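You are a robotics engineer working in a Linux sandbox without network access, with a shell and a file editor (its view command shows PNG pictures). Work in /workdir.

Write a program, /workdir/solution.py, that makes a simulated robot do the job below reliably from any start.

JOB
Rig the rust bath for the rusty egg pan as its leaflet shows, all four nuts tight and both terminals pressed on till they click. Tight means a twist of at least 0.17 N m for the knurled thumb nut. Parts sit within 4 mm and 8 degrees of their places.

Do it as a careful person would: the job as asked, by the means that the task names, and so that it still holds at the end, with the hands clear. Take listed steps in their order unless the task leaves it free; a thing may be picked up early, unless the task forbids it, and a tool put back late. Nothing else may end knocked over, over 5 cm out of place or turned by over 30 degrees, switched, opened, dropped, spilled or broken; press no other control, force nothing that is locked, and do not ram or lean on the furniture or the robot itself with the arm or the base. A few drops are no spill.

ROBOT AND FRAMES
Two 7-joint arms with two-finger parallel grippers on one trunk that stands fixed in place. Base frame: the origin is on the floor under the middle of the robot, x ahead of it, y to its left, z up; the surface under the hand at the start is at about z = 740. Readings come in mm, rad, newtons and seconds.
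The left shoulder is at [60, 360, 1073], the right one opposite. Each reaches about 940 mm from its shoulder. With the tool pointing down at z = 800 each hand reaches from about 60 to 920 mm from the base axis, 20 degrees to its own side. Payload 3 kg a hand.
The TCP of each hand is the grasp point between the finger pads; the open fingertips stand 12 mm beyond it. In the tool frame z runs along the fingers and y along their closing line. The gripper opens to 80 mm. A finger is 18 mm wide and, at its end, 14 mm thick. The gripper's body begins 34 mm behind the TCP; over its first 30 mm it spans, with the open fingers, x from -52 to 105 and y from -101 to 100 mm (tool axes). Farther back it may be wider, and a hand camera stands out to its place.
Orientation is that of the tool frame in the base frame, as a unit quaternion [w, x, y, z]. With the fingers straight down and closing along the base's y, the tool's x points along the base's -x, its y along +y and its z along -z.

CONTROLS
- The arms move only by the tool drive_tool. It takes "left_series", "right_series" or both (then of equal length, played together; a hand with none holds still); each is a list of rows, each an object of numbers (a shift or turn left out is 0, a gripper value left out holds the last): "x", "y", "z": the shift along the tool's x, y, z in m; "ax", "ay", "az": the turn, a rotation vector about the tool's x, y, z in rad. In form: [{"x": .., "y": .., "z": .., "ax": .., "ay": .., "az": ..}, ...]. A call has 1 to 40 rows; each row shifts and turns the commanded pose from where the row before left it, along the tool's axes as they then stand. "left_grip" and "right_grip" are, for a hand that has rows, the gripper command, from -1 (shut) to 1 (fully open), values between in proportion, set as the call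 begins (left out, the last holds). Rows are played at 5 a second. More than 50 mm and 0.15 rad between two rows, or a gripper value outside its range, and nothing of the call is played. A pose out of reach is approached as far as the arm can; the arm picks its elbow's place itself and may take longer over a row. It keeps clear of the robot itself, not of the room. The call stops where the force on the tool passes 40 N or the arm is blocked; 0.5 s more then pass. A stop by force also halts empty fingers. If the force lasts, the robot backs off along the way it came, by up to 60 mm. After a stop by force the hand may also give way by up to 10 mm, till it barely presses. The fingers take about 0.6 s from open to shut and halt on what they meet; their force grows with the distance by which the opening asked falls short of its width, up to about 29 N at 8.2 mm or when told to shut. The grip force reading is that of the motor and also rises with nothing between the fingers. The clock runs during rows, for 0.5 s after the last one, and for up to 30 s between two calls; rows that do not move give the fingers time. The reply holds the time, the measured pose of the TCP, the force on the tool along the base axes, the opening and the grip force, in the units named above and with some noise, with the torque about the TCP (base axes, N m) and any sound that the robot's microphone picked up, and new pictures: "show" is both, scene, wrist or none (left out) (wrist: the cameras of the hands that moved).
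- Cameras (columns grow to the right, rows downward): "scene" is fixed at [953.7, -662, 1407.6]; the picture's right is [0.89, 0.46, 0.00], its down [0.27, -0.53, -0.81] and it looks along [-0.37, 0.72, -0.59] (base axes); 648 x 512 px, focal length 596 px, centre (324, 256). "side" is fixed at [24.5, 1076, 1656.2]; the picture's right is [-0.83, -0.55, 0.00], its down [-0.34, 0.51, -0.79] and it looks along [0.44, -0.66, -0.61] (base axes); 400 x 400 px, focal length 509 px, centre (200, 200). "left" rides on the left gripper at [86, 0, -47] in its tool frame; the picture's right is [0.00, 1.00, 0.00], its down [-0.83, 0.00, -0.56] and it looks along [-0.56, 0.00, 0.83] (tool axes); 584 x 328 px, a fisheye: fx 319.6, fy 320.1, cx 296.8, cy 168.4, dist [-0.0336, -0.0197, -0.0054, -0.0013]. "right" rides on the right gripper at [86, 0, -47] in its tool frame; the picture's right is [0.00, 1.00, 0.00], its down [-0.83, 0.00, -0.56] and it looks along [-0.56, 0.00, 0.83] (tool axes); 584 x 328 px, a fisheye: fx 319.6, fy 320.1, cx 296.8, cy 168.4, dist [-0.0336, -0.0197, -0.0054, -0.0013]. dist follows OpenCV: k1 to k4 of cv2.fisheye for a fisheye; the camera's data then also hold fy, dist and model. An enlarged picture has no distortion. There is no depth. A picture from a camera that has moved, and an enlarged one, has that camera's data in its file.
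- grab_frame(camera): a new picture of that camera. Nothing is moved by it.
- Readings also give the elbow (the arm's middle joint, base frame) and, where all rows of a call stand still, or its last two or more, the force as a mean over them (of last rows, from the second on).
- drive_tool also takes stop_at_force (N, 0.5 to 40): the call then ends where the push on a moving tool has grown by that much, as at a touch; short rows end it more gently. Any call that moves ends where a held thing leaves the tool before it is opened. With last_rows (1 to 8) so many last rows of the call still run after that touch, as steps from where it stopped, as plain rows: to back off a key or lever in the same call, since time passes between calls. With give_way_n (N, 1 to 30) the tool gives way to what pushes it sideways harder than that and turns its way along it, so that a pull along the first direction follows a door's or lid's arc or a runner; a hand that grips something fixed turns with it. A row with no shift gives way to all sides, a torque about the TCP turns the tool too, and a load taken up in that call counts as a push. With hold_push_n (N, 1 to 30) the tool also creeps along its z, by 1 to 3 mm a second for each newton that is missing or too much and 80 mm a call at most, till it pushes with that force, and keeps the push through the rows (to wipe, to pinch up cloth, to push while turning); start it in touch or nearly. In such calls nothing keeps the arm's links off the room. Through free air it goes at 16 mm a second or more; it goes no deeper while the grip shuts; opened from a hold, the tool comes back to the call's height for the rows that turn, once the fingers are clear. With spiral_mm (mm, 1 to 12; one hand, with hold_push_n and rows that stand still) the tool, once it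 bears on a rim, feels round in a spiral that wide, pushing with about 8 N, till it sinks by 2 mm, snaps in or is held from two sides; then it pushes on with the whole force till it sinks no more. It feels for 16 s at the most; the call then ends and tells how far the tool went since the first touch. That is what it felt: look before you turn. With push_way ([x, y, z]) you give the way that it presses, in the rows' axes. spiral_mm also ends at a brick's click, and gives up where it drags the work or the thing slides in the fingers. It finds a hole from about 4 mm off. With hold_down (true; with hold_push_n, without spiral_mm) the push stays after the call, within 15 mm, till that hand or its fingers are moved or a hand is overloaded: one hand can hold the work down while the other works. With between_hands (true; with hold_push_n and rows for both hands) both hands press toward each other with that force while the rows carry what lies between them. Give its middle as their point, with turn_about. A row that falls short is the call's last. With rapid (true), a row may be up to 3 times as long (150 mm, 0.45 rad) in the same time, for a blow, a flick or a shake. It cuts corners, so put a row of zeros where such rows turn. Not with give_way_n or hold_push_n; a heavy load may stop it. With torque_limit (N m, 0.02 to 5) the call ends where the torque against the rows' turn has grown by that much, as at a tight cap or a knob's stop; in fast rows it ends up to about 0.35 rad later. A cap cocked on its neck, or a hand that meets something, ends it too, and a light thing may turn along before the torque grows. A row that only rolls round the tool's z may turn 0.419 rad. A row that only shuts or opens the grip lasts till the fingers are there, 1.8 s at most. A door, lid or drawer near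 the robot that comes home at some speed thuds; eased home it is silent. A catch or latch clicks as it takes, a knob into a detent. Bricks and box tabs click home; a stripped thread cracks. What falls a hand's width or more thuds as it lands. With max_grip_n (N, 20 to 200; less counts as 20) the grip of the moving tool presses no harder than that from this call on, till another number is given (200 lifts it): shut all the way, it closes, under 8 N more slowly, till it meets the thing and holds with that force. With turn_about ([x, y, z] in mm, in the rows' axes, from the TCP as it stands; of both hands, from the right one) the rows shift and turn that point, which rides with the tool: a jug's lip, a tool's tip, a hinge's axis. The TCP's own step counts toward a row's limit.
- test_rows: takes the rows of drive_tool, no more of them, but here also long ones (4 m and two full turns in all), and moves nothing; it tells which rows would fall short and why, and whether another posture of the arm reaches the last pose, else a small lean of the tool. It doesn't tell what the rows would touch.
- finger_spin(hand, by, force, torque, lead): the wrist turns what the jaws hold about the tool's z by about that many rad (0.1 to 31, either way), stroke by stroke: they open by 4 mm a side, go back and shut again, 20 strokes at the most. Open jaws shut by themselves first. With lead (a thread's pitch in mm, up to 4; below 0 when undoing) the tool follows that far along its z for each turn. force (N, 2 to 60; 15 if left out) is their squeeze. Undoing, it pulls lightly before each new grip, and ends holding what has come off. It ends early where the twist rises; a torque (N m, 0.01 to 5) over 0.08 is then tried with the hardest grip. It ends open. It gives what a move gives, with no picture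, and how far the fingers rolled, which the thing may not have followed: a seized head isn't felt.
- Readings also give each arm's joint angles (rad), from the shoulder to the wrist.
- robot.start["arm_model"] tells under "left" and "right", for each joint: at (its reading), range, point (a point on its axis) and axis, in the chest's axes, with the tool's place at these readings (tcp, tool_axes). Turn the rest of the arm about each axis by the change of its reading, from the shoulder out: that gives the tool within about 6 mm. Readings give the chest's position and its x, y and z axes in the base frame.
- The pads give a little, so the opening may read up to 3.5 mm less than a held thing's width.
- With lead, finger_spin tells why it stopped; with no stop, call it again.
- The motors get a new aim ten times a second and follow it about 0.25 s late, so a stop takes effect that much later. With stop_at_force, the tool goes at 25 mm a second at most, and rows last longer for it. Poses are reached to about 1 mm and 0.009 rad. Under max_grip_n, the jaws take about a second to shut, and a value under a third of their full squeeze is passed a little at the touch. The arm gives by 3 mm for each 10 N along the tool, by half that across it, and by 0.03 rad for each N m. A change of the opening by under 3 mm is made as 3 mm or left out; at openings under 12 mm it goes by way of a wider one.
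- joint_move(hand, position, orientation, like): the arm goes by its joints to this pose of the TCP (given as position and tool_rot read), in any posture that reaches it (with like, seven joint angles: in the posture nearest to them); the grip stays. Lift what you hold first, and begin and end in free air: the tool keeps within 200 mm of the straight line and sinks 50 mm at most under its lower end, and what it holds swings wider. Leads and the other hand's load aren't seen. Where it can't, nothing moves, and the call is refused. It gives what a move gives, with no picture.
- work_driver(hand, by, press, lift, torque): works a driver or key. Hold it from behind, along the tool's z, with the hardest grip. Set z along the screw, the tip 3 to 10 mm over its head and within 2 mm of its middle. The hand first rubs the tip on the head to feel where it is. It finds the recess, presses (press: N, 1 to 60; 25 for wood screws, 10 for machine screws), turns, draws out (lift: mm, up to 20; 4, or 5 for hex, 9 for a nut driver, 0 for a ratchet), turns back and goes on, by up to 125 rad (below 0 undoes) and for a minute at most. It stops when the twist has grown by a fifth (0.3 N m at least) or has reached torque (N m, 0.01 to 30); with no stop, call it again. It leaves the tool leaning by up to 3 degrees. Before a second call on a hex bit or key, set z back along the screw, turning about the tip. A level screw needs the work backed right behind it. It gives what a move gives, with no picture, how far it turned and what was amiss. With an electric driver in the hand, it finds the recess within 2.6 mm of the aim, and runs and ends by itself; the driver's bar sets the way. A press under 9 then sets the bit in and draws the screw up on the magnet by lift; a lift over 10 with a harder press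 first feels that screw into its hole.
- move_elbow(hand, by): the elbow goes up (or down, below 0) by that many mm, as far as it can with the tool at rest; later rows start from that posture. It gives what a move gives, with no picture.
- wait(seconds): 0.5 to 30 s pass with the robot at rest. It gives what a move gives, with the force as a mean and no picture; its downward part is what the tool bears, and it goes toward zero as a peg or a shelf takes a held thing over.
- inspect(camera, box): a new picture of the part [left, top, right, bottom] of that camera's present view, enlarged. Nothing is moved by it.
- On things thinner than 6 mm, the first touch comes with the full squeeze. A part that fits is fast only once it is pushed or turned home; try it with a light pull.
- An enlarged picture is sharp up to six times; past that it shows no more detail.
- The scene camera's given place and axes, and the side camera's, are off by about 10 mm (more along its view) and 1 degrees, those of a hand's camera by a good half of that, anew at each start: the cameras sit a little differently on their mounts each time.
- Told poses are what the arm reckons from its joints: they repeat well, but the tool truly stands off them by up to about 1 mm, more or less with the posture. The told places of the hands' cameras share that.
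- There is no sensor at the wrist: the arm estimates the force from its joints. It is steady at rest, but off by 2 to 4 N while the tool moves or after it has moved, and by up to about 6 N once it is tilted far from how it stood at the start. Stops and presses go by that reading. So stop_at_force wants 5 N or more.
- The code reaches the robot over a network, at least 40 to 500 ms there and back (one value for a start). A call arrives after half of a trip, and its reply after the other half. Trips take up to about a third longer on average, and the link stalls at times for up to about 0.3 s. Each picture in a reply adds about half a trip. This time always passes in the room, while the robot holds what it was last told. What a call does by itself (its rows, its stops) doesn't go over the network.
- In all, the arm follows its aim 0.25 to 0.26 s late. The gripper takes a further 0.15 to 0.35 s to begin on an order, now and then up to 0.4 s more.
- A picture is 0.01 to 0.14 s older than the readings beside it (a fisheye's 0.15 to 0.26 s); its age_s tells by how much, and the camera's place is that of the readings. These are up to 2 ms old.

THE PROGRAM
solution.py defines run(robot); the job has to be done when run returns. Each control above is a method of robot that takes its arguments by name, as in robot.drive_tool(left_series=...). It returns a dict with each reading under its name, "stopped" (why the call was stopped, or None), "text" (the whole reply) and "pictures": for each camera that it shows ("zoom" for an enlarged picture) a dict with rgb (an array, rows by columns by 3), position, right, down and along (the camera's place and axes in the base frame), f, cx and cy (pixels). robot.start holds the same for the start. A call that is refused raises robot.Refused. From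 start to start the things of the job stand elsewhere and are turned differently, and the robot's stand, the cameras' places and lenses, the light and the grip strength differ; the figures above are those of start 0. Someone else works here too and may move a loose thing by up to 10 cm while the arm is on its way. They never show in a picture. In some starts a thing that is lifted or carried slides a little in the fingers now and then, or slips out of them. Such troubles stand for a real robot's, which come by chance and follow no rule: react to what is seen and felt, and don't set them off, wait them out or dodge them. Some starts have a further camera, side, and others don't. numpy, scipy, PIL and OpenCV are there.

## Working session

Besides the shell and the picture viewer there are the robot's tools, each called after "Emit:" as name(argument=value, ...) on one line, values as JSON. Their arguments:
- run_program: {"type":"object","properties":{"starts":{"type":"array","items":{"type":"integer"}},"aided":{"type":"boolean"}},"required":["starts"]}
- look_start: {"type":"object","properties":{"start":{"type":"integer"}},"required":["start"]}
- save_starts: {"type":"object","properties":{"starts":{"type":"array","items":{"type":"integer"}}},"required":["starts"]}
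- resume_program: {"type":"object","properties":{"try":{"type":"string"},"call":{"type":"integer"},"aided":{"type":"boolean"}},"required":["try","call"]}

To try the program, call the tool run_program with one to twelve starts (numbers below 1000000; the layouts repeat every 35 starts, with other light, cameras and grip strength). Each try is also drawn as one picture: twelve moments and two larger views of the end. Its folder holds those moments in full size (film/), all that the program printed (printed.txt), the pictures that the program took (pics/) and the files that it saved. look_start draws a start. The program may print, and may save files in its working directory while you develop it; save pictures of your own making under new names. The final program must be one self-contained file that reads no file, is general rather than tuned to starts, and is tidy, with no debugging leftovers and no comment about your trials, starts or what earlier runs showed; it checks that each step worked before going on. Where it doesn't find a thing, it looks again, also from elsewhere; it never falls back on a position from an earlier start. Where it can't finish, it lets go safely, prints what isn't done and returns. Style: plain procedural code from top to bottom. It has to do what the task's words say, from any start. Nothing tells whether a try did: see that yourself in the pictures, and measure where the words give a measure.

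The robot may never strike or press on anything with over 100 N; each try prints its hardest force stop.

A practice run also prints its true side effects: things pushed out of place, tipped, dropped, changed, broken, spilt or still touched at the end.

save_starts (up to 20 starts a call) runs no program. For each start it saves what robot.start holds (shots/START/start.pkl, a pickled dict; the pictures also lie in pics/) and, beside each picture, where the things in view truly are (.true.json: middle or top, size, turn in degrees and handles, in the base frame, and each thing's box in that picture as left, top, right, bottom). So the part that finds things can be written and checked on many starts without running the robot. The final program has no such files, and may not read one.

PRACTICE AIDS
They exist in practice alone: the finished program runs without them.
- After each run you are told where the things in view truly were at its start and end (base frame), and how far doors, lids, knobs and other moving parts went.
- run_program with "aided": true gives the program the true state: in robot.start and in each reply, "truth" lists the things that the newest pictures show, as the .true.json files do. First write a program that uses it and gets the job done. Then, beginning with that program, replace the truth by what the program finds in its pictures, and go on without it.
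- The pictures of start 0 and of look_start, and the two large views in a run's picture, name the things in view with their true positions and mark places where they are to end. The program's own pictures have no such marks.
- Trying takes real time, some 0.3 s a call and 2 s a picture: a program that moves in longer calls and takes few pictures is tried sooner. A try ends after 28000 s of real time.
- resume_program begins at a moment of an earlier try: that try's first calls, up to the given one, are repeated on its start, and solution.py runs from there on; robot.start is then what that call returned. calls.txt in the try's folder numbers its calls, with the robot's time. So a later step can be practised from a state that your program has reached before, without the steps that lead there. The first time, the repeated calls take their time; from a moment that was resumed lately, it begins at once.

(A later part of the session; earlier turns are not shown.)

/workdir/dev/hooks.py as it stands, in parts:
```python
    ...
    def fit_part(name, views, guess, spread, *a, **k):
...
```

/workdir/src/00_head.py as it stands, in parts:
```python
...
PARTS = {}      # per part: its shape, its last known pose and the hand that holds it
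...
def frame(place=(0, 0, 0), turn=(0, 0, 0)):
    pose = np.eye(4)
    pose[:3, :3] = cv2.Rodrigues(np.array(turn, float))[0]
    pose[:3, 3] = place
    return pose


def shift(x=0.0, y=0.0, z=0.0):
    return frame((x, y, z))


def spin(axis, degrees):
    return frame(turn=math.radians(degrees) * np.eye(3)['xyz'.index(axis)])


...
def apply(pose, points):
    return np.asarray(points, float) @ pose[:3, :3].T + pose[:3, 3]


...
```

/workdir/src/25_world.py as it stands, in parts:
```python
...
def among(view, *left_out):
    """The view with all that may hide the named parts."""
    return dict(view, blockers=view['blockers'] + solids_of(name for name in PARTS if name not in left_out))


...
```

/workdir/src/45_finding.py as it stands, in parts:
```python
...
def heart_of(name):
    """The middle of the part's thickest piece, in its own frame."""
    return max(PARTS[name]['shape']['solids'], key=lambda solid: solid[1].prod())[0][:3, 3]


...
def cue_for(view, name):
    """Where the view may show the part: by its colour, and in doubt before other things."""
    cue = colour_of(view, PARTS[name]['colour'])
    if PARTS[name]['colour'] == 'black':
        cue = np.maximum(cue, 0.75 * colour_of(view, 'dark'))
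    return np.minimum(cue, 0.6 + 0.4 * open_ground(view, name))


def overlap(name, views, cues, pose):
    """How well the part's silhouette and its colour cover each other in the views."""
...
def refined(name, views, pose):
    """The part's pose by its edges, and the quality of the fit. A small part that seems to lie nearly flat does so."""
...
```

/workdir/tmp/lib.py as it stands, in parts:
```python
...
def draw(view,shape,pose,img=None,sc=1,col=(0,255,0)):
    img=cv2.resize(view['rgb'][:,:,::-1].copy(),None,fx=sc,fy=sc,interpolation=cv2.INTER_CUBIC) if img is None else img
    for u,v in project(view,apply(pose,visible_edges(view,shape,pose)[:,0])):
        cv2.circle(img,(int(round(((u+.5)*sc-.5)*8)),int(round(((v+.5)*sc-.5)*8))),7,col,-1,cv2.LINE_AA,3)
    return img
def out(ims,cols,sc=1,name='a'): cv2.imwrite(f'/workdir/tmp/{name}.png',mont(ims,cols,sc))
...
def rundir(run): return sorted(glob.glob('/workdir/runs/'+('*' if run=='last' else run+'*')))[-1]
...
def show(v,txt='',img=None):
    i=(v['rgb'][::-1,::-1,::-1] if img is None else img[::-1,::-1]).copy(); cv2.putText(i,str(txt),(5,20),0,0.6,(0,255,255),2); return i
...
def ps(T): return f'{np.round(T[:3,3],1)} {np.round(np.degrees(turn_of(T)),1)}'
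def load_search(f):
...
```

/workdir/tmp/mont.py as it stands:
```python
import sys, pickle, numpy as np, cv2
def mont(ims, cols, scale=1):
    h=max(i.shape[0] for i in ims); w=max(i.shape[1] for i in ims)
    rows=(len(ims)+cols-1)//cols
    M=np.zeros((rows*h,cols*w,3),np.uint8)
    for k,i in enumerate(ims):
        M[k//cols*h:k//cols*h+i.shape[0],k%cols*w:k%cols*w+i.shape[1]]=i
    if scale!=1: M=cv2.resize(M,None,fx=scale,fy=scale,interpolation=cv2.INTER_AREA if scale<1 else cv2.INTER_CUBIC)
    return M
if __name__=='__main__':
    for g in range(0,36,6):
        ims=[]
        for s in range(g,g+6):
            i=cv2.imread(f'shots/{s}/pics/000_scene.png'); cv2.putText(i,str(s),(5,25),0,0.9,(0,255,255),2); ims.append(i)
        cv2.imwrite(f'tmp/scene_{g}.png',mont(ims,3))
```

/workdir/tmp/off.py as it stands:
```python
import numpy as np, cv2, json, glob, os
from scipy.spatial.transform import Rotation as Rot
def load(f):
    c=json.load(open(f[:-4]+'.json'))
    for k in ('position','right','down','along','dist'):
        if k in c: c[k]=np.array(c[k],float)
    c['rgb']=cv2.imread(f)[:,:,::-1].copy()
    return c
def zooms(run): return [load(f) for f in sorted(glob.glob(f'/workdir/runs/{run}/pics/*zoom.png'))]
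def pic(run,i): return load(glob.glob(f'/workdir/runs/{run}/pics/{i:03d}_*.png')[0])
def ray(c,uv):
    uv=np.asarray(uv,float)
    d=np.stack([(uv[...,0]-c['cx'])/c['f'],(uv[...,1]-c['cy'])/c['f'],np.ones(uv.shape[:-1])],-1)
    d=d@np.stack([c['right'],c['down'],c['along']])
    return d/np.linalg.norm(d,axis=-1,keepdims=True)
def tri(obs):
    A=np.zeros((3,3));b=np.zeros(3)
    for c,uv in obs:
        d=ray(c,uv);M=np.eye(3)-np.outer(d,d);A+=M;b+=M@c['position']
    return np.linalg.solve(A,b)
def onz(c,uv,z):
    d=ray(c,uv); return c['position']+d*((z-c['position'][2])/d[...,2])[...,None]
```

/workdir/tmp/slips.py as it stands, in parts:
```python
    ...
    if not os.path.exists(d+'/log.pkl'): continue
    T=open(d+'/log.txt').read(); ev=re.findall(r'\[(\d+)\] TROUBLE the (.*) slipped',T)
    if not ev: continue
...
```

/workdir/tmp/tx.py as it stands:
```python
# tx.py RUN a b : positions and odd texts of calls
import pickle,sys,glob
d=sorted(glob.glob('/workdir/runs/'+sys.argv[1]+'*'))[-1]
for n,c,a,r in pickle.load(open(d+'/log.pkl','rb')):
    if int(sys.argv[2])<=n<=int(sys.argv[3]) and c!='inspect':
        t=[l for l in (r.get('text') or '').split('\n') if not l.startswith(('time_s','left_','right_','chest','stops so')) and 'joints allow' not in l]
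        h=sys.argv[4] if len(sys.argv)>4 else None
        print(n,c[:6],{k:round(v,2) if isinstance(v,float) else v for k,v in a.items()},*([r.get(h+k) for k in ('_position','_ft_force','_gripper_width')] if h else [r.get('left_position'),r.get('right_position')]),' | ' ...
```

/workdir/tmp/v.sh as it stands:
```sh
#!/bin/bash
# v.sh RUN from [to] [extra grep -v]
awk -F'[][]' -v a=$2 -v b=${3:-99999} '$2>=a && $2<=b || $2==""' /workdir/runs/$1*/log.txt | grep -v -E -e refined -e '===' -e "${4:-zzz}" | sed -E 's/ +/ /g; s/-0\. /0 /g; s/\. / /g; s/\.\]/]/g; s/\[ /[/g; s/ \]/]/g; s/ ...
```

```bash
cd /workdir && W=220 tmp/v.sh 028_start30 0 400 | tail -14; for r in 70 74 76 67 69; do echo "== $r"; W=200 tmp/v.sh 029_start$r 0 9999 | grep -n -A14 "DROPPED" | tail -32; done
```

```text
[11] > right hand out of reach, approached as far as the arm can: row 18 (row 18: the arm is stretched; short by 38.0 mm and 0.017 rad)
[22] pan right [140 -225 3] [0 0 0] [0 0 17] [0 0 0] 4
[25] screen 1 left [148 0 0] [0 0 0] [-33 0 14] [0 0 0] 3
[26] screen 2 left [203 0 0] [0 0 0] [33 0 14] [0 0 0] 1
[44] anode 1 left [35 -185 0] [0 0 0] [58 90 14] [0 0 0] 18
[61] anode 2 left [35 -240 0] [0 0 0] [-58 90 14] [0 0 0] 17
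[62] anode 3 right [35 -295 0] [0 0 0] [58 -90 14] [0 0 0] 1
[63] anode 4 right [35 -350 0] [0 0 0] [-58 -90 14] [0 0 0] 1
[66] bridge left [127 275 14] [0 0 0] [0 0 120] [0 0 0] 3
[67] short link 1 left [-80 275 14] [0 0 0] [0 90 146] [0 0 90] 1
[68] short link 2 left [-32 275 14] [0 0 0] [0 -90 146] [0 0 90] 1
[69] long link left [16 275 14] [0 0 0] [58 0 149] [0 0 0] 1
[70] terminal link left [64 275 14] [0 0 0] [-58 0 149] [0 0 0] 1
[70] end; cpu 12.1 t 66.2
== 70
101:[326] DROPPED short link 1 77
102-[326] TROUBLE the short link 1 was dropped for practice
103-[328] --- advance short link 1 t 568.2
104-[331] check_rack short link 1 True left [-81 282.2 13.9] [0 0 -1.1]
105-[334] grasp: short link 1 q=0.83 [-81.4 281.5 13.8] [0 0 -1.1] d=[-0.4 -0.7 0] [0 0 -0]
106-[335] > stopped in row 8 (left hand): touch
107-[335] TROUBLE the left hand was stopped on its way
108-[337] --- advance short link 1 t 584.4
109-[340] check_rack short link 1 True left [-81 282.2 13.9] [0 0 -1.1]
110-[343] grasp: short link 1 q=0.82 [-81.5 281.6 13.9] [0 0 -1.1] d=[-0.5 -0.6 0] [0 0 0]
111-[344] > stopped in row 8 (left hand): touch
112-[344] TROUBLE the left hand was stopped on its way
113-[346] --- advance short link 1 t 601.2
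114-[349] check_rack short link 1 True left [-81.3 282.4 13.9] [0 0 -1.1]
115-[352] grasp: short link 1 q=0.86 [-81.1 281.6 13.9] [0 0 -1.1] d=[0.1 -0.8 0] [0 0 -0]
== 74
--
242:[715] DROPPED black cap 98
243-[715] TROUBLE the black cap was dropped for practice
244-[717] --- advance black cap t 1826.2
245-[725] search: black cap cover=0.73 q=0.31 heart=[78.6 -236.8 11.1] axis=[0 0 -1] from=[72 -223 8]
246-[731] search: black cap cover=0.70 q=0.86 heart=[79.5 -235.6 8.3] axis=[0.47 0.88 0] from=[79 -237 11]
247-[731] NO PLAN black cap False
248-[733] PLAN black cap right size 22.6 [29 -313 38] pick [84.6 -238.3 22.9] [43.3 173.1 -0.6] lean 2 1 16.9s
249-[736] grasp: black cap q=0.88 [74 -245.3 8.3] [-89.3 -54 -89.7] d=[-0.2 0.3 0] [0 0 0]
250-[740] regauge: black cap q=0.87 [73.6 -245.4 53.1] [-89.3 -53.7 -89.5] d=[0.1 0 0] [0 0.3 0]
251-[743] regauge: black cap q=0.74 [28.9 -312.7 46] [91 -52.2 90.9] d=[0 -0.2 0.4] [0 -0.1 0]
252-[746] > stopped in row 5 (right hand): touch
253-[746] let go black cap [29.8 -312.6 39.8] [90.5 -52.6 90.4] lean 1 w 22.0 F [-1.1, 0.9, -0.4]
254-[748] --- advance black cap t 1918.3
255-[754] search: black cap cover=0.55 q=0.87 heart=[35.5 -322.2 37.9] axis=[0.5 -0.87 0] from=[35 -322 40]
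256-[756] PLAN black cap right size 26.2 [141 -334 72] pick [37.6 -325.7 47.3] [-145.8 84 25.8] lean 20 70 1.0s
--
276:[819] DROPPED red cap 61
277-[819] TROUBLE the red cap was dropped for practice
278-[821] --- advance red cap t 2034.7
279-[827] search: red cap cover=0.73 q=0.92 heart=[6.6 -342.9 9.1] axis=[0.11 -0.99 0] from=[4 -322 10]
280-[834] search: red cap cover=0.81 q=0.91 heart=[6.3 -343 9.3] axis=[0.12 -0.99 0] from=[7 -343 9]
281-[834] NO PLAN red cap False
282-[836] PLAN red cap right size 22 [33 -278 39] pick [-2.3 -344.8 17.3] [-179.3 -10.4 -7.6] lean 5 5 19.6s
283-[839] grasp: red cap q=0.00 [5.2 -332.9 9.3] [69.3 65.3 -56.9] d=[0 0 0] [0 0 0]
284-[843] regauge: red cap q=0.62 [5.6 -333.1 54.4] [69.3 65.4 -56.8] d=[-0.2 0.2 -0.1] [0 0 0]
285-[843] SLID red cap [-0.2 0.2 -0.3] [0 -5.9 0]
286-[846] regauge: red cap q=0.90 [33 -277.6 46.6] [-61.8 73.6 61.8] d=[-0.3 0.1 0.1] [0 -0.1 0]
287-[849] let go red cap [33.3 -277.1 38.7] [-61.8 73.6 61.8] lean 1 w 20.9 F [1.6, 3.0, 0.0]
288-[851] --- advance red cap t 2125.2
289-[857] search: red cap cover=0.58 q=0.78 heart=[34 -266.6 39.1] axis=[0.19 0.98 0] from=[35 -267 39]
290-[859] PLAN red cap right size 19 [141 -334 72] pick [35.1 -261 47.7] [98.4 -119.4 26.3] lean 30 60 6.2s
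== 76
21:[82] DROPPED screen 2 95
22-[82] TROUBLE the screen 2 was dropped for practice
23-[84] --- advance screen 2 t 132.2
24-[87] check_rack screen 2 True left [205 -0.5 0] [0 1.5 0.1]
25-[90] grasp: screen 2 q=0.54 [205 -0.5 0] [0 1.7 0.3] d=[0 0 0] [0 0.2 0.3]
26-[94] regauge: screen 2 q=0.30 [206.4 -0.2 45.5] [0.2 1.6 0.5] d=[0.5 0.1 -0.3] [0 0.2 0]
27-[94] SLID screen 2 [-0.3 0 0.4] [0 12.5 0]
28-[95] > stopped in row 9 (left hand): touch
29-[95] let go screen 2 [205.9 25.8 4.7] [11.9 1.6 0.5] lean 2 w 2.9 F [0.3, 0.6, -0.6]
30-[97] TROUBLE the screen 2 slid in the fingers
31-[99] --- advance screen 2 t 154.9
32-[102] check_rack screen 2 False left [205.9 25.8 4.7] [11.9 1.6 0.5]
33-[109] search: screen 2 cover=0.48 q=0.33 heart=[214.3 12 62.9] axis=[0.02 0.01 1] from=[208 13 65]
34-[134] sightings screen 2 [220 41 58] [220 8 62] [220 -40 50] [210 -14 103] [225 -60 61] [77 -145 113] [220 66 61] [217 93 61] [-130 -191 111]
35-[134] sightings thermometer [82 -435 -3] [96 -161 10] [-103 -211 9] [209 6 79] [210 -14 78] [210 29 61] [211 95 74] [213 46 75] [213 -82 69] [235 -61 7]
== 67
38:[125] DROPPED anode 2 68
39-[125] TROUBLE the anode 2 was dropped for practice
40-[127] --- advance anode 2 t 195.4
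41-[130] check_rack anode 2 False right [35.4 -240.3 0] [-0.1 -0.2 0.5]
42-[137] search: anode 2 cover=0.12 q=0.21 heart=[19.9 -261 62.5] axis=[-0.25 -0.87 0.43] from=[35 -240 66]
43-[164] sightings anode 2 [-13 -359 81] [-53 -243 62] [101 -211 51] [-52 -292 80] [123 -124 65] [-18 -355 60] [-75 -242 42] [-23 -353 6] [-69 -304 66] [107 -139 63] [-102 -236 8]
44-[164] sightings thermometer [124 -125 8] [97 -200 7] [-54 -288 54] [-67 -236 11] [-71 -306 13] [-93 -237 13]
45-[164] sightings nut 1 [73 -265 9] [100 -204 10] [-86 -248 5] [58 -399 5]
46-[164] sightings black cap [120 -126 8] [-70 -304 11] [-80 -236 11]
47-[164] sightings red cap [181 -249 10]
48-[170] search: anode 2 cover=0.08 q=0.22 heart=[-12.9 -355.3 65.5] axis=[-0.02 0.05 1] from=[-13 -359 81]
49-[176] search: anode 2 cover=0.09 q=0.08 heart=[-43.9 -220.3 64.6] axis=[-0.23 0.3 0.92] from=[-53 -243 62]
50-[182] search: anode 2 cover=0.14 q=0.19 heart=[100.3 -197.3 50.2] axis=[0.6 -0.38 0.7] from=[101 -211 51]
51-[188] search: anode 2 cover=0.18 q=0.30 heart=[17 -404.3 9.7] axis=[0.49 -0.87 0.02] from=[-52 -292 80]
52-[196] search: anode 2 cover=0.24 q=0.20 heart=[115.9 -128.6 65] axis=[0.03 -0.03 1] from=[123 -124 65]
== 69
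110:[348] DROPPED short link 2 98
111-[348] TROUBLE the short link 2 was dropped for practice
112-[350] --- advance short link 2 t 588.4
113-[353] check_rack short link 2 True left [-35.3 274.6 13.9] [0 0 -0.2]
114-[356] grasp: short link 2 q=0.51 [-35.2 274.3 13.9] [0 0 -0.2] d=[0.1 -0.3 0] [0 0 -0]
115-[360] regauge: short link 2 q=0.50 [-35.6 274.6 58.7] [-0.4 0.2 0] d=[-0.4 0 0.4] [0 -0.6 0]
116-[360] SLID short link 2 [-4.9 0.1 1.2] [0 -0.4 0]
117-[363] gauge: short link 2 q=0.53 [0.1 -89.4 183.8] [-0.4 -0.1 89.7] d=[-0.2 0.1 0.3] [0 -0.5 0] [-0.1 0.2 0.1] [0 0 -0] [-0.2 -0.1 -0.1] [0 0 0]
118-[363] SLID short link 2 [-4.5 0 1.3] [0 -0.1 0]
119-[366] gauge: short link 2 q=0.84 [0.1 -90 167.2] [0.2 0.7 89.6] d=[0 -0.1 0.3] [0 0.5 0.1] [-0.1 0.1 0.1] [0 0 -0] [-0.3 0 0] [0 0 0]
120-[371] gauge: short link 2 q=0.71 [-0.4 -90.4 145.6] [0.4 0.4 89.9] d=[0.6 0 -0.6] [0 0.4 0.1] [-0.1 0.1 -0.3] [0 0 -0] [-0.2 -0.1 0] [0 0 0]
121-[371] let go short link 2 [-0.3 -90.5 145.9] [0.4 0.4 90] lean 15 w 15.1 F [-0.9, -0.7, 7.3]
122-[375] fasten: short link 2 q=0.77 [0.1 -90 145.9] [-0.2 0.2 90.1] d=[0 -0.1 -0.1] [0 0.2 0.1] [-0.1 0.2 0] [0 0 -0] [-0.2 -0.2 0.1] [0 0 0]
123-[375] --- advance long link t 623.5
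124-[378] check_rack long link True left [16.2 274.8 14] [0 0 0.1]
--
177:[523] DROPPED nut 3 60
178-[523] TROUBLE the nut 3 was dropped for practice
179-[525] --- advance nut 3 t 1180.3
180-[531] search: nut 3 cover=0.00 q=0.00 heart=[201.9 -384.7 11.6] axis=[0.33 -0.19 0.92] from=[202 -385 11]
181-[560] sightings nut 3 [281 -382 -1] [225 -186 5]
182-[560] sightings black cap [232 -327 14]
183-[560] sightings red cap [225 -271 10]
184-[568] search: nut 3 cover=0.80 q=0.92 heart=[280.7 -382.5 -1] axis=[0 0 1] from=[281 -382 -1]
185-[568] NO PLAN nut 3 False
186-[568] NO PLAN nut 3 True
187-[568] TROUBLE the right hand cannot get at the nut 3
188-[570] --- advance nut 3 t 1297.2
189-[578] search: nut 3 cover=0.81 q=0.92 heart=[280.7 -382.4 -1] axis=[0 0 1] from=[281 -383 -1]
190-[578] NO PLAN nut 3 False
191-[578] NO PLAN nut 3 True
```

```bash
cd /workdir && ls runs/029_start76 runs/029_start76/pics 2>/dev/null | head -60; python3 tmp/tx.py 029_start76 78 102 left; cat tmp/sh.py
```

```text
runs/029_start76:
calls.txt
film.png
log.pkl
log.txt
ov_0094_001_0.jpg
printed.txt
search_0109.pkl
search_0141.pkl
search_0147.pkl
solution.py
state_pan.pkl
state_screen1.pkl
79 drive_ {} [659.0, 192.5, 965.0] [-1.1, 0.0, -1.6] 2.5 
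80 drive_ {'left_grip': -0.84} [658.8, 192.5, 964.8] [-1.1, 0.2, -1.0] 7.1 
81 drive_ {} [659.0, 192.8, 995.0] [-0.1, 0.5, -2.0] 7.1 
82 drive_ {'left_grip': -1.0} [658.9, 192.7, 995.0] [-0.2, 0.4, -2.0] 0.0 
83 drive_ {'left_grip': -0.78} [659.0, 192.8, 995.0] [-0.2, 0.4, -2.0] 10.1 
84 drive_ {} [658.8, 193.0, 1034.9] [-0.1, 0.4, -2.2] 10.1 
85 test_r {} None None None every row is in reach
86 drive_ {'left_grip': 1.0} [619.9, 155.2, 1017.3] [0.1, 0.9, -0.6] 79.8 
88 drive_ {'left_grip': -0.43} [667.7, 199.3, 910.0] [-0.9, 0.1, -0.2] 22.7 
89 drive_ {} [667.4, 199.3, 904.7] [0.0, -0.3, -1.2] 22.7 
91 drive_ {'stop_at_force': 10} [667.5, 199.5, 869.6] [0.7, 0.8, -0.5] 22.7 
92 drive_ {'left_grip': -1.0} [667.5, 199.6, 869.7] [0.7, 0.9, -0.7] 2.9 
93 drive_ {} [668.6, 199.0, 915.1] [1.2, 1.1, -1.9] 2.9 
95 drive_ {'stop_at_force': 7} [668.2, 201.0, 881.5] [0.3, 0.6, -0.6] 2.9 stopped in row 9 (left hand): touch
96 drive_ {'left_grip': -0.78} [667.8, 199.0, 881.5] [0.2, 0.9, -0.6] 8.0 
97 drive_ {} [668.2, 198.9, 941.6] [-0.2, 1.3, -0.1] 8.0 
98 drive_ {'left_grip': -0.65} [668.2, 198.8, 941.6] [-0.1, 1.3, -0.3] 14.1 
99 drive_ {} [668.2, 197.7, 981.9] [-1.0, 0.6, -1.7] 14.1 
100 test_r {} None None None every row is in reach
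101 drive_ {'left_grip': 1.0} [619.5, 154.5, 1017.7] [0.2, 0.7, -1.4] 79.6 
# sh.py RUN:call ... : show the close-ups of the searches
exec(open('/workdir/tmp/lib.py').read())
ims=[]
for a in sys.argv[1:]:
    r,n=a.split(':'); d,vs=load_search(rundir(r)+f'/search_{int(n):04d}.pkl')
    for v in vs: ims.append(show(v,a,draw(among(v,d['name']),PARTS[d['name']]['shape'],d['result'])))
out(ims,4 if len(ims)>6 else 3 if len(ims)==6 else 2,0.62)
```

View /workdir/runs/029_start76/ov_0094_001_0.jpg

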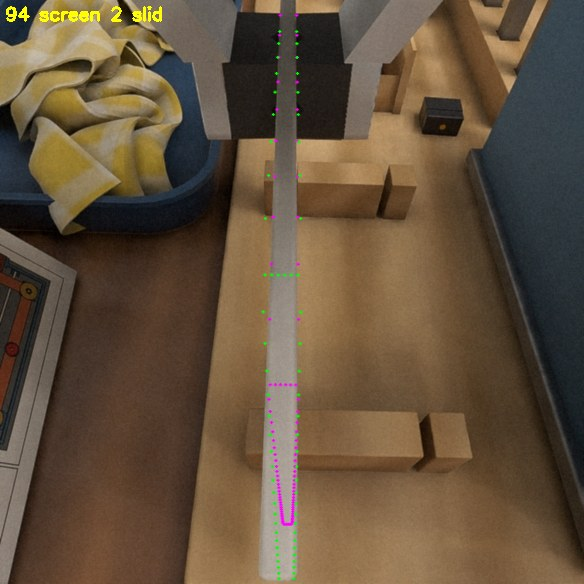

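```bash
cd /workdir && python3 tmp/sh.py 029_start76:109 029_start67:137
```

```text
(no output)
```

View /workdir/tmp/a.png

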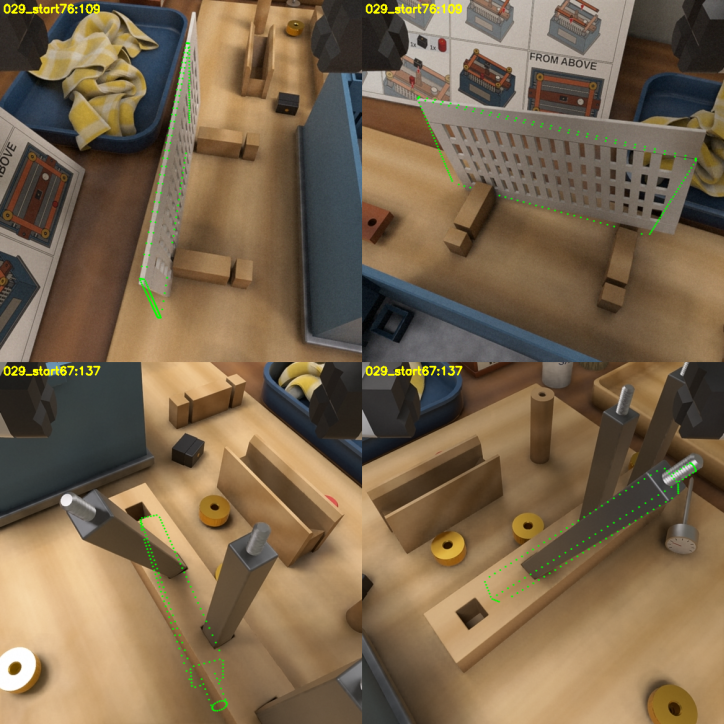

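```bash
cd /workdir && cat tmp/slips.py; grep -H -E "SLID|slipped|slid in" runs/02[4-9]*/log.txt | grep -v "TROUBLE the .* dropped" | sed -E 's/runs\///; s/\/log.txt//; s/ +/ /g' | awk '{print}' | cut -c1-120 | head -90
```

```text
import pickle,glob,re,numpy as np,os
for d in sorted(glob.glob('/workdir/runs/02[4-9]*')+glob.glob('/workdir/runs/03*')):
    if not os.path.exists(d+'/log.pkl'): continue
    T=open(d+'/log.txt').read(); ev=re.findall(r'\[(\d+)\] TROUBLE the (.*) slipped',T)
    if not ev: continue
    L={n:(c,a,r) for n,c,a,r in pickle.load(open(d+'/log.pkl','rb'))}; o=[]
    for n,name in ev:
        n=int(n); h=re.search(r'\((\w+) hand\)',L[n][2]['text']).group(1)
        k=n
        while L[k][1].get(h+'_grip')!=-1: k-=1
        dlt=np.subtract(L[n][2][h+'_position'],L[k][2][h+'_position'])
        o.append(f'{name} up{dlt[2]:.0f} xy{np.hypot(*dlt[:2]):.0f}')
    print(os.path.basename(d),o)
025_start36:[367] TROUBLE the long link slipped out of the fingers
025_start39:[51] TROUBLE the screen 1 slipped out of the fingers
025_start43:[51] TROUBLE the screen 1 slipped out of the fingers
025_start43:[168] TROUBLE the anode 4 slipped out of the fingers
025_start43:[501] TROUBLE the nut 3 slipped out of the fingers
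025_start45:[72] TROUBLE the screen 2 slipped out of the fingers
026_start47:[544] SLID nut 4 [ 1. 0.1 -0.1] [-0. -5.1 -0. ]
026_start47:[602] SLID nut 4 [ 0.6 -0.1 4.5] [ 0. -0.3 0. ]
026_start48:[396] SLID terminal link [-0.6 -0.1 2.2] [0. 9.1 0.1]
026_start49:[275] SLID thermometer [-1.3 0.1 -0.4] [-0. -5.7 0. ]
026_start49:[328] SLID thermometer [-7. 0.2 4.2] [-0. 0. -0.]
026_start50:[98] TROUBLE the anode 1 slipped out of the fingers
026_start50:[202] SLID bridge [0.4 0.1 0.4] [ 0. -3.1 -0.1]
026_start52:[545] SLID nut 4 [ 0.1 -0.1 0.5] [ 0. -5.4 0. ]
026_start52:[574] SLID nut 4 [-1.2 0.1 0.1] [-0. 11.4 0. ]
026_start53:[98] TROUBLE the anode 1 slipped out of the fingers
026_start53:[279] TROUBLE the thermometer slipped out of the fingers
026_start53:[413] SLID long link [-0.6 -0.2 1.7] [-0. 4.6 -0. ]
026_start53:[531] SLID nut 3 [-0.1 -0. 3.5] [-0. -0.1 0. ]
026_start57:[100] TROUBLE the anode 1 slipped out of the fingers
027_start59:[478] TROUBLE the nut 2 slipped out of the fingers
027_start61:[189] TROUBLE the bridge slipped out of the fingers
027_start62:[527] SLID black cap [ 0.4 -0. 0.4] [ 0. -5.4 0. ]
027_start63:[475] SLID nut 3 [1. 0.1 0.3] [-0. -5.4 -0. ]
027_start66:[315] TROUBLE the short link 2 slipped out of the fingers
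027_start82:[130] TROUBLE the anode 2 slipped out of the fingers
027_start82:[184] TROUBLE the anode 4 slipped out of the fingers
027_start82:[348] TROUBLE the short link 2 slipped out of the fingers
027_start82:[484] TROUBLE the nut 1 slipped out of the fingers
027_start82:[504] SLID nut 1 [-0.5 -0. 3.2] [-0. -0.3 -0. ]
027_start82:[580] SLID nut 2 [-0.3 0.1 -0.9] [ 0. -6.2 -0. ]
027_start82:[652] TROUBLE the nut 3 slipped out of the fingers
027_start85:[443] SLID short link 2 [ 1.1 -0.1 -0.4] [0. 4.1 0.1]
027_start85:[519] TROUBLE the nut 1 slipped out of the fingers
027_start85:[616] SLID nut 1 [-1.1 -0. -0. ] [ 0. 11.5 0. ]
027_start89:[275] SLID thermometer [-0.5 0.1 -0.3] [-0. 6. 0.]
027_start90:[32] SLID pan [-0.7 -0.1 4. ] [-0. 1.9 -0. ]
027_start90:[173] TROUBLE the anode 4 slipped out of the fingers
027_start90:[408] SLID terminal link [-1.1 0.1 1.7] [ 0. 6.1 -0. ]
027_start90:[541] SLID nut 2 [ 2.4 -0. -1.3] [ 0. 0.4 -0. ]
027_start92:[268] SLID thermometer [0.8 0. 0.4] [ 0.1 -5.6 -0. ]
029_start69:[360] SLID short link 2 [-4.9 0.1 1.2] [ 0. -0.4 0. ]
029_start69:[363] SLID short link 2 [-4.5 0. 1.3] [ 0. -0.1 0. ]
029_start70:[191] SLID bridge [1.1 0.2 0.4] [ 0. -3.6 -0.2]
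029_start70:[255] TROUBLE the thermometer slipped out of the fingers
029_start71:[285] SLID thermometer [-0.2 0. -0.1] [-0. 6.1 -0. ]
029_start72:[32] SLID pan [-0.1 0. 5.5] [0. 0.4 0. ]
029_start72:[377] SLID long link [-0.1 0.1 -2.5] [-0. -0.3 -0. ]
029_start72:[492] TROUBLE the nut 1 slipped out of the fingers
029_start72:[542] TROUBLE the nut 1 slipped out of the fingers
029_start72:[773] SLID black cap [-0.4 0.1 4. ] [-0. -1.1 0. ]
029_start72:[794] SLID black cap [-0.9 -0.1 2.7] [-0. 0. -0.]
029_start73:[334] SLID short link 1 [ 0.7 -0.1 -0.4] [0. 4.4 0. ]
029_start73:[355] TROUBLE the short link 2 slipped out of the fingers
029_start73:[366] TROUBLE the short link 2 slipped out of the fingers
029_start73:[397] SLID short link 2 [ 0.6 -0.2 0.1] [ 0. 5.2 -0. ]
029_start73:[460] SLID terminal link [-0.9 -0. 0.6] [0. 3. 0.]
029_start73:[565] TROUBLE the nut 3 slipped out of the fingers
029_start73:[634] SLID nut 3 [ 1.4 -0.1 1.4] [ 0. -11. 0.]
029_start73:[658] SLID nut 3 [-0.3 0. 4.1] [ 0. 0. -0.]
029_start74:[74] TROUBLE the screen 2 slipped out of the fingers
029_start74:[155] TROUBLE the anode 3 slipped out of the fingers
029_start74:[301] SLID thermometer [ 4.1 -0. 0.3] [ 0. -0.1 -0. ]
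029_start74:[414] SLID short link 2 [ 0.2 -0.1 0. ] [0.1 5. 0.1]
029_start74:[843] SLID red cap [-0.2 0.2 -0.3] [-0. -5.9 0. ]
029_start76:[94] SLID screen 2 [-0.3 0. 0.4] [ 0. 12.5 -0. ]
029_start76:[97] TROUBLE the screen 2 slid in the fingers
```

```bash
cd /workdir && cat tmp/lib.py; cat src/20_vision.py | sed -n 60,160p
```

```text
# offline: load all src modules + drawing helpers
import sys,glob,os,json,pickle,time
sys.path.insert(0,'/workdir/tmp')
for _f in sorted(glob.glob('/workdir/src/*.py')): exec(compile(open(_f).read(),_f,'exec'))
from mont import mont
from off import load,zooms,pic
np.set_printoptions(suppress=True,linewidth=200,precision=2)
def draw(view,shape,pose,img=None,sc=1,col=(0,255,0)):
    img=cv2.resize(view['rgb'][:,:,::-1].copy(),None,fx=sc,fy=sc,interpolation=cv2.INTER_CUBIC) if img is None else img
    for u,v in project(view,apply(pose,visible_edges(view,shape,pose)[:,0])):
        cv2.circle(img,(int(round(((u+.5)*sc-.5)*8)),int(round(((v+.5)*sc-.5)*8))),7,col,-1,cv2.LINE_AA,3)
    return img
def out(ims,cols,sc=1,name='a'): cv2.imwrite(f'/workdir/tmp/{name}.png',mont(ims,cols,sc))
def origin(s):
    b=[t for f in glob.glob(f'/workdir/shots/{s}/pics/000_*.true.json') for t in json.load(open(f))['things'] if 'bridge' in t['name']][0]['centre']
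    return np.array([b[0]-127,b[1]-275,752])
def rundir(run): return sorted(glob.glob('/workdir/runs/'+('*' if run=='last' else run+'*')))[-1]
def shots(run):
    """call number -> (picture dict, readings)"""
    d=rundir(run); L=pickle.load(open(d+'/log.pkl','rb')); fs=sorted(glob.glob(d+'/pics/*_zoom.png'),key=lambda f:int(os.path.basename(f).split('_')[0]))
    R={};now={};k=0; fs=[f for f in fs if not os.path.basename(f).startswith('000_')]
    fs=fs[max(0,len(fs)-sum(c=='inspect' for _,c,_,_ in L)):]
    for n,c,a,r in L:
        now={**now,**r}
        if c=='inspect' and k<len(fs): R[n]=(fs[k],r['pictures']['zoom'],a['camera'],now); k+=1
    return R
def state(run,name):
    st=pickle.load(open(rundir(run)+f'/state_{name}.pkl','rb'))
    for k in ('BASE','MOUNT','AIM','NOW'): globals()[k].update(st[k])
    return st
def getview(S,n):
    f,p,h,now=S[n]; NOW.update(now)
    return make_view(dict(p,rgb=cv2.imread(f)[:,:,::-1].copy()),h)
def show(v,txt='',img=None):
    i=(v['rgb'][::-1,::-1,::-1] if img is None else img[::-1,::-1]).copy(); cv2.putText(i,str(txt),(5,20),0,0.6,(0,255,255),2); return i
def plane(view,o,a,b,ra,rb,res,step=5,lab=10):
    s=np.arange(ra[0],ra[1],res)+res/2;t=np.arange(rb[1],rb[0],-res)-res/2
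    P=np.array(o,float)+s[None,:,None]*np.array(a)+t[:,None,None]*np.array(b)
    uv=project(view,P).astype(np.float32)
    img=cv2.remap(view['rgb'][:,:,::-1].copy(),uv[...,0],uv[...,1],cv2.INTER_CUBIC)
    for k in np.arange(-1000,1000,step):
        c=int(round((k-ra[0])/res)); r=int(round((rb[1]-k)/res)); col=(0,255,255) if k%lab==0 else (255,255,255)
        if 0<=c<img.shape[1]:
            img[::5,c]=col
            if k%lab==0: cv2.putText(img,str(int(k)),(c+2,12),0,0.4,(0,255,0),1)
        if 0<=r<img.shape[0]:
            img[r,::5]=col
            if k%lab==0: cv2.putText(img,str(int(k)),(0,r-2),0,0.4,(0,255,0),1)
    return img
def tri(obs):
    A=np.zeros((3,3));b=np.zeros(3)
    for v,uv in obs:
        d=rays(v,uv);M=np.eye(3)-np.outer(d,d);A+=M;b+=M@v['pose'][:3,3]
    return np.linalg.solve(A,b)
def fitdims(views,make,dims,pose,spread,dspread,reaches=(4,3,2,1.5,1,1)):
    """alternate pose fit and least squares on dims (edge points matched by index)"""
    dims=np.array(dims,float); sp=np.r_[spread,dspread]
    for reach in reaches:
        sh=make(*dims); F=[]
        for v in views:
            e=visible_edges(v,sh,pose)
            if len(e): F.append((v,e,search_edges(v,e,pose,reach)))
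        def miss(y):
            T=pose@frame(y[:3],y[3:6]); s2=make(*(dims+y[6:])); r=[]
            for v,e,(sp_,ac,sc,w) in F:
                big=dict(v,blockers=[]); e2=visible_edges(big,s2,pose)
                d=((e[:,None,0]-e2[None,:,0])**2).sum(2)+((e[:,None,2:]-e2[None,:,2:])**2).sum((2,3))*4
                j=d.argmin(1); pts=np.where((d.min(1)<0.05)[:,None],e2[j,0],e[:,0])
                r.append(((project(v,apply(T,pts))-sp_)*ac).sum(1)/sc)
            return np.concatenate(r)
        w=np.concatenate([f[2][3] for f in F]); m=miss(sp*0)
        J=np.column_stack([(miss(np.eye(len(sp))[i]*sp[i]*.01)-m)*100 for i in range(len(sp))]); st=np.zeros(len(sp))
        for soft in (.6,.4,.25,.15,.15):
            nz=max(soft*reach,.12); t=w/(1+((m+J@st)/nz)**2)**2/(3*nz)**2
            st=-np.linalg.solve(J.T@(J*t[:,None])+np.eye(len(sp)),J.T@(t*m))
        y=st*sp; pose=pose@frame(y[:3],y[3:6]); dims=dims+y[6:]
    return pose,dims
def ps(T): return f'{np.round(T[:3,3],1)} {np.round(np.degrees(turn_of(T)),1)}'
def load_search(f):
    d=pickle.load(open(f,'rb')); lay_out_kit()
    for n,(p,dn) in d['poses'].items():
        if n in PARTS: PARTS[n].update(pose=p,done=dn)
    vs=[]
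    for v in d['views']:
        rgb=cv2.imdecode(v['rgb'],1); vs.append(dict(v,rgb=rgb,smooth=cv2.GaussianBlur(np.sqrt(rgb.astype(np.float32)/255+0.01),(0,0),1.0)))
    return d,vs
    return -0.3 * np.log(view['smooth'].mean(2))


# ---------------------------------------------------------------- fitting shapes to pictures

def visible_edges(view, shape, pose):
    """The shape's edge points in view, in its own frame; only its outline where the view has a cue."""
    eye = apply(inv(pose), view['pose'][:3, 3])
    edges = shape['edges']
    facing = np.einsum('nk,nfk->nf', eye - edges[:, 0], edges[:, 2:]) > 0
    found = [edges[facing.sum(1) == 1 if 'cue' in view else facing.any(1)]]
    for at, half, is_round in shape['solids']:
        local = apply(inv(at), eye)
        if is_round and len(edges) and norm(local[:2]) > 1.05 * half[0]:
            for sign in SIGNS:
                angle = math.atan2(local[1], local[0]) + sign * math.acos(half[0] / norm(local[:2]))
                out = at[:3, :3] @ [math.cos(angle), math.sin(angle), 0]
                middle, length = at[:3, 3] + half[0] * out, half[2] * at[:3, 2]
                found.append(straight_edge(middle - length, middle + length, out, out))
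    edges = np.concatenate(found)
    edges = edges[~hidden(edges[:, 0] + 0.1 * (edges[:, 2] + edges[:, 3]), eye, shape['solids'], -0.05)]
    places = apply(pose, edges[:, 0])
    return edges[in_picture(view, project(view, places), 4) & ~hidden(places, view['pose'][:3, 3], view['blockers'], 0.5)]


def search_edges(view, edges, pose, reach):
    """For each edge point the sharpest change of colour within `reach` mm across it."""
    places = apply(pose, edges[:, 0])
    pixels = project(view, places)
    along = unit(project(view, apply(pose, edges[:, 0] + 0.1 * edges[:, 1])) - pixels)
    outward = project(view, apply(pose, edges[:, 0] + 0.1 * (edges[:, 2] + edges[:, 3]))) - pixels
    across = along[:, ::-1] * [1, -1]
    across[(across * outward).sum(1) < 0] *= -1
    scale = view['f'] / norm(places - view['pose'][:3, 3], axis=1)
    stride = np.maximum(1.0, scale / 6)
    span = np.maximum(reach * scale / stride, 2.0)[:, None]
    steps = np.arange(-int(span.max()) - 3, int(span.max()) + 4)
    grid = pixels[:, None] + steps[None, :, None] * (across * stride[:, None])[:, None]
    profile = sum(sample(view.get('cue', view['smooth']), grid + k * along[:, None]) for k in (-2, 0, 2)) / 3
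    change = (profile[:, 2:] - profile[:, :-2]) / 2
    strength = np.maximum(-change, 0) if 'cue' in view else norm(change, axis=2)
    before, here, after, steps = strength[:, :-2], strength[:, 1:-1], strength[:, 2:], steps[2:-2]
    score = here * (here >= after) * (here > before) * (1 - 0.6 * (steps / span) ** 2) * (np.abs(steps) <= span + 0.5)
    best = np.arange(len(edges)), score.argmax(1)
    bend = np.minimum(before[best] - 2 * here[best] + after[best], -1e-9)
    offset = (steps[best[1]] + np.clip(0.5 * (before[best] - after[best]) / bend, -0.5, 0.5)) * stride
    return pixels + offset[:, None] * across, across, scale, np.clip((score[best] - 0.004) / 0.015, 0, 1)


def fit_edges(scene, spread, reaches):
    """Adjusts the parameters of scene(x) -> [(view, shape, pose)] till the shapes' edges lie on the pictures' edges.

    `spread` tells how far each parameter is expected to be from zero, `reaches` the search width in mm, round by
    round. Gives the parameters and the share of the edges in view that was found.
    """
    spread = np.array(spread, float)
    basis = np.diag(spread)[spread > 0]
    x = np.zeros(len(basis))
    for reach in reaches:
        entries = scene(x @ basis)
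        models = [visible_edges(*entry) for entry in entries]
        if sum(len(edges) for edges in models) < 12:
            return x @ basis, 0.0
        found = [search_edges(view, edges, pose, reach) for (view, _, pose), edges in zip(entries, models) if len(edges)]
        spots, across, scale, weight = (np.concatenate(column) for column in zip(*found))

        def misses(y):
            pixels = [project(view, apply(pose, edges[:, 0])) for (view, _, pose), edges in zip(scene(y @ basis), models)]
            return ((np.concatenate(pixels) - spots) * across).sum(1) / scale

        miss = misses(x)
        slope = np.column_stack([(misses(x + 0.01 * nudge) - miss) * 100 for nudge in np.eye(len(x))])
        step = np.zeros(len(x))
        for softness in (0.6, 0.4, 0.25, 0.15, 0.15):
            noise = max(softness * reach, 0.12)
            trust = weight / (1 + ((miss + slope @ step) / noise) ** 2) ** 2 / (3 * noise) ** 2
            step = -np.linalg.solve(slope.T @ (slope * trust[:, None]) + np.eye(len(x)), slope.T @ (trust * miss) + x)
        x = x + step
    close = np.abs(miss + slope @ step) < np.maximum(0.4, 0.8 / scale)
    return x @ basis, float((np.minimum(2 * weight, 1) * close).mean())


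def fit_pose(views, shape, guess, spread, reaches, pivot=None):
    """The shape's pose and the quality of the fit. `spread` holds three shifts and three turns along the pivot's axes."""
    pivot = guess if pivot is None else pivot
    rest = inv(pivot) @ guess
    x, quality = fit_edges(lambda x: [(view, shape, pivot @ frame(x[:3], x[3:]) @ rest) for view in views], spread, reaches)
    return pivot @ frame(x[:3], x[3:]) @ rest, quality


def outline_contrast(view, shape, poses, gap):
    """For each pose of a convex shape: how much of its outline has the view's cue inside but not outside."""
    edges, turns, places = shape['edges'][::len(shape['edges']) // 90 + 1], poses[:, :3, :3], poses[:, None, :3, 3]
    points = np.einsum('pij,nj->pni', turns, edges[:, 0]) + places
    normals = np.einsum('pij,nfj->pnfi', turns, edges[:, 2:])
    outline = (np.einsum('pni,pnfi->pnf', view['pose'][:3, 3] - points, normals) > 0).sum(2) == 1
    inner, outer = (project(view, points + sign * gap * normals.sum(2)) for sign in (-1, 1))
    contrast = np.clip((sample(view['cue'], inner) - sample(view['cue'], outer)) / 0.15, -1, 1)
    seen = outline & in_picture(view, outer)
    return (contrast * seen).sum(1) / (0.8 * seen.sum(1) + 0.2 * outline.sum(1) + 1)
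```

```bash
cd /workdir && cat > tmp/t10a.py <<'E'
exec(open('/workdir/tmp/lib.py').read())
ims=[]
for a in sys.argv[1:]:
    r,n=a.split(':'); d,vs=load_search(rundir(r)+f'/search_{int(n):04d}.pkl'); name=d['name']; part=PARTS[name]
    t=time.process_time(); fits=[]
    top=frame(part['stand'][:3,3]+[0,0,28])
    for rise,(tilt,az) in itertools.product((5,22),[(0,0)]+[(t_,az) for t_ in (7,16) for az in range(0,360,45)]):
        seed=top@spin('z',az)@spin('x',tilt)@spin('z',-az)@inv(top)@shift(z=rise)@part['stand']
        p,_=fit_part(name,vs,seed,(8,8,8,.15,.15,.1),(14,10,7,5,4,3,2),frame(apply(seed,heart_of(name))))
        p,q=refined(name,vs,p); fits.append((q,p,(rise,tilt,az)))
    fits.sort(key=lambda f:-f[0]); print(a,time.process_time()-t)
    cues=[cue_for(v,name) for v in vs]
    for q,p,s in fits[:6]: print(round(q,2),ps(p),s,round(overlap(name,vs,cues,p),2))
    for v,c in zip(vs,cues): ims.append(show(v,a,draw(among(v,name),part['shape'],fits[0][1]))); ims.append(show(v,'',cv2.cvtColor((c*255).astype(np.uint8),8)))
out(ims,4,0.5)
E
python3 tmp/t10a.py 029_start76:109 029_start67:137
```

```text
029_start76:109 4.979438696000001
0.82 [205.8  -5.2  18.4] [-10.2   3.4   0.8] (22, 7, 180) 0.52
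0.82 [205.8  -5.2  18.4] [-10.2   3.4   0.8] (22, 16, 180) 0.52
0.57 [206.   -5.9  15.1] [-10.1   5.    0.7] (5, 7, 135) 0.48
0.57 [206.   -5.9  15.1] [-10.1   5.    0.7] (5, 16, 135) 0.47
0.55 [205.9  -5.3  18.4] [-10.1   4.7   0.7] (22, 7, 90) 0.48
0.55 [205.9  -5.3  18.4] [-10.1   4.7   0.7] (22, 7, 135) 0.48
029_start67:137 4.94831514
0.46 [  54.1 -228.7   12.2] [ 12.4 -21.    2.3] (5, 16, 315) 0.0
0.32 [  55.7 -242.6    8.1] [-10.5 -21.   -2. ] (5, 16, 225) 0.06
0.23 [  47.7 -237.5   23.2] [ 11.9 -16.7   0. ] (22, 16, 315) 0.0
0.23 [  35.3 -238.9   11.4] [16.  -2.  -0.1] (5, 16, 0) 0.01
0.2 [  38.1 -238.4    2.7] [-0.7  2.4 -2.6] (5, 7, 90) 0.02
0.2 [  39.9 -246.2   24.5] [ 5.3 -4.3  0.5] (22, 7, 0) 0.02
```

View /workdir/tmp/a.png

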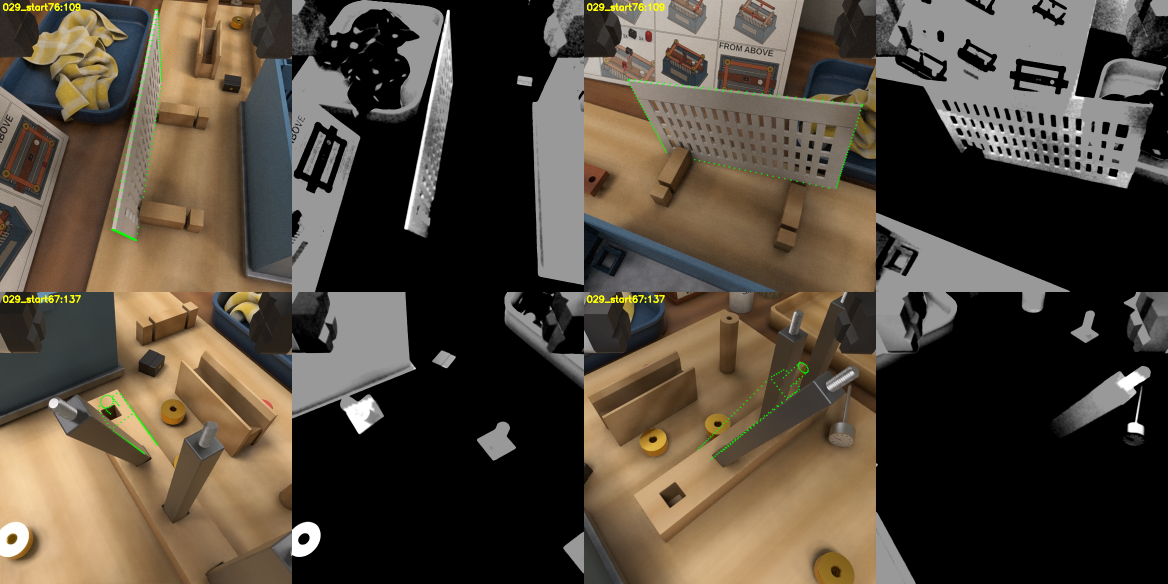

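```bash
cd /workdir && sed -i 's/itertools.product((5,22),\[(0,0)\]+\[(t_,az) for t_ in (7,16) for az in range(0,360,45)\])/itertools.product((20,),[(t_,az) for t_ in (8,17,26,35) for az in range(0,360,20)])/' tmp/t10a.py && python3 tmp/t10a.py 029_start76:109 029_start67:137
```

```text
029_start76:109 11.400593705
0.82 [205.8  -5.2  18.4] [-10.2   3.4   0.8] (20, 8, 160) 0.52
0.82 [205.8  -5.2  18.4] [-10.2   3.4   0.8] (20, 8, 180) 0.52
0.61 [206.6  -3.7  17.5] [-10.8   3.3   0.1] (20, 17, 180) 0.51
0.55 [205.9  -5.3  18.4] [-10.1   4.7   0.7] (20, 17, 120) 0.48
0.55 [205.9  -5.3  18.4] [-10.1   4.7   0.7] (20, 17, 140) 0.48
0.55 [205.9  -5.3  18.4] [-10.1   4.7   0.7] (20, 8, 140) 0.48
029_start67:137 10.283345896
0.75 [  36.7 -239.9   25.3] [  8.5 -22.8   2.5] (20, 26, 300) 0.29
0.64 [  37.3 -238.9   23.4] [  8.3 -22.6   1. ] (20, 26, 280) 0.28
0.31 [  36.4 -239.3   21.6] [ 27.2 -19.5  -3. ] (20, 35, 320) 0.14
0.3 [  40.8 -239.9   17.7] [ -8.2 -23.2  -0.4] (20, 26, 240) 0.12
0.3 [  38.3 -242.2   22.3] [-16.8 -16.9  -4.4] (20, 26, 220) 0.11
0.27 [  37.2 -242.5   24.3] [ -1.8 -22.9   0.1] (20, 26, 260) 0.21
```

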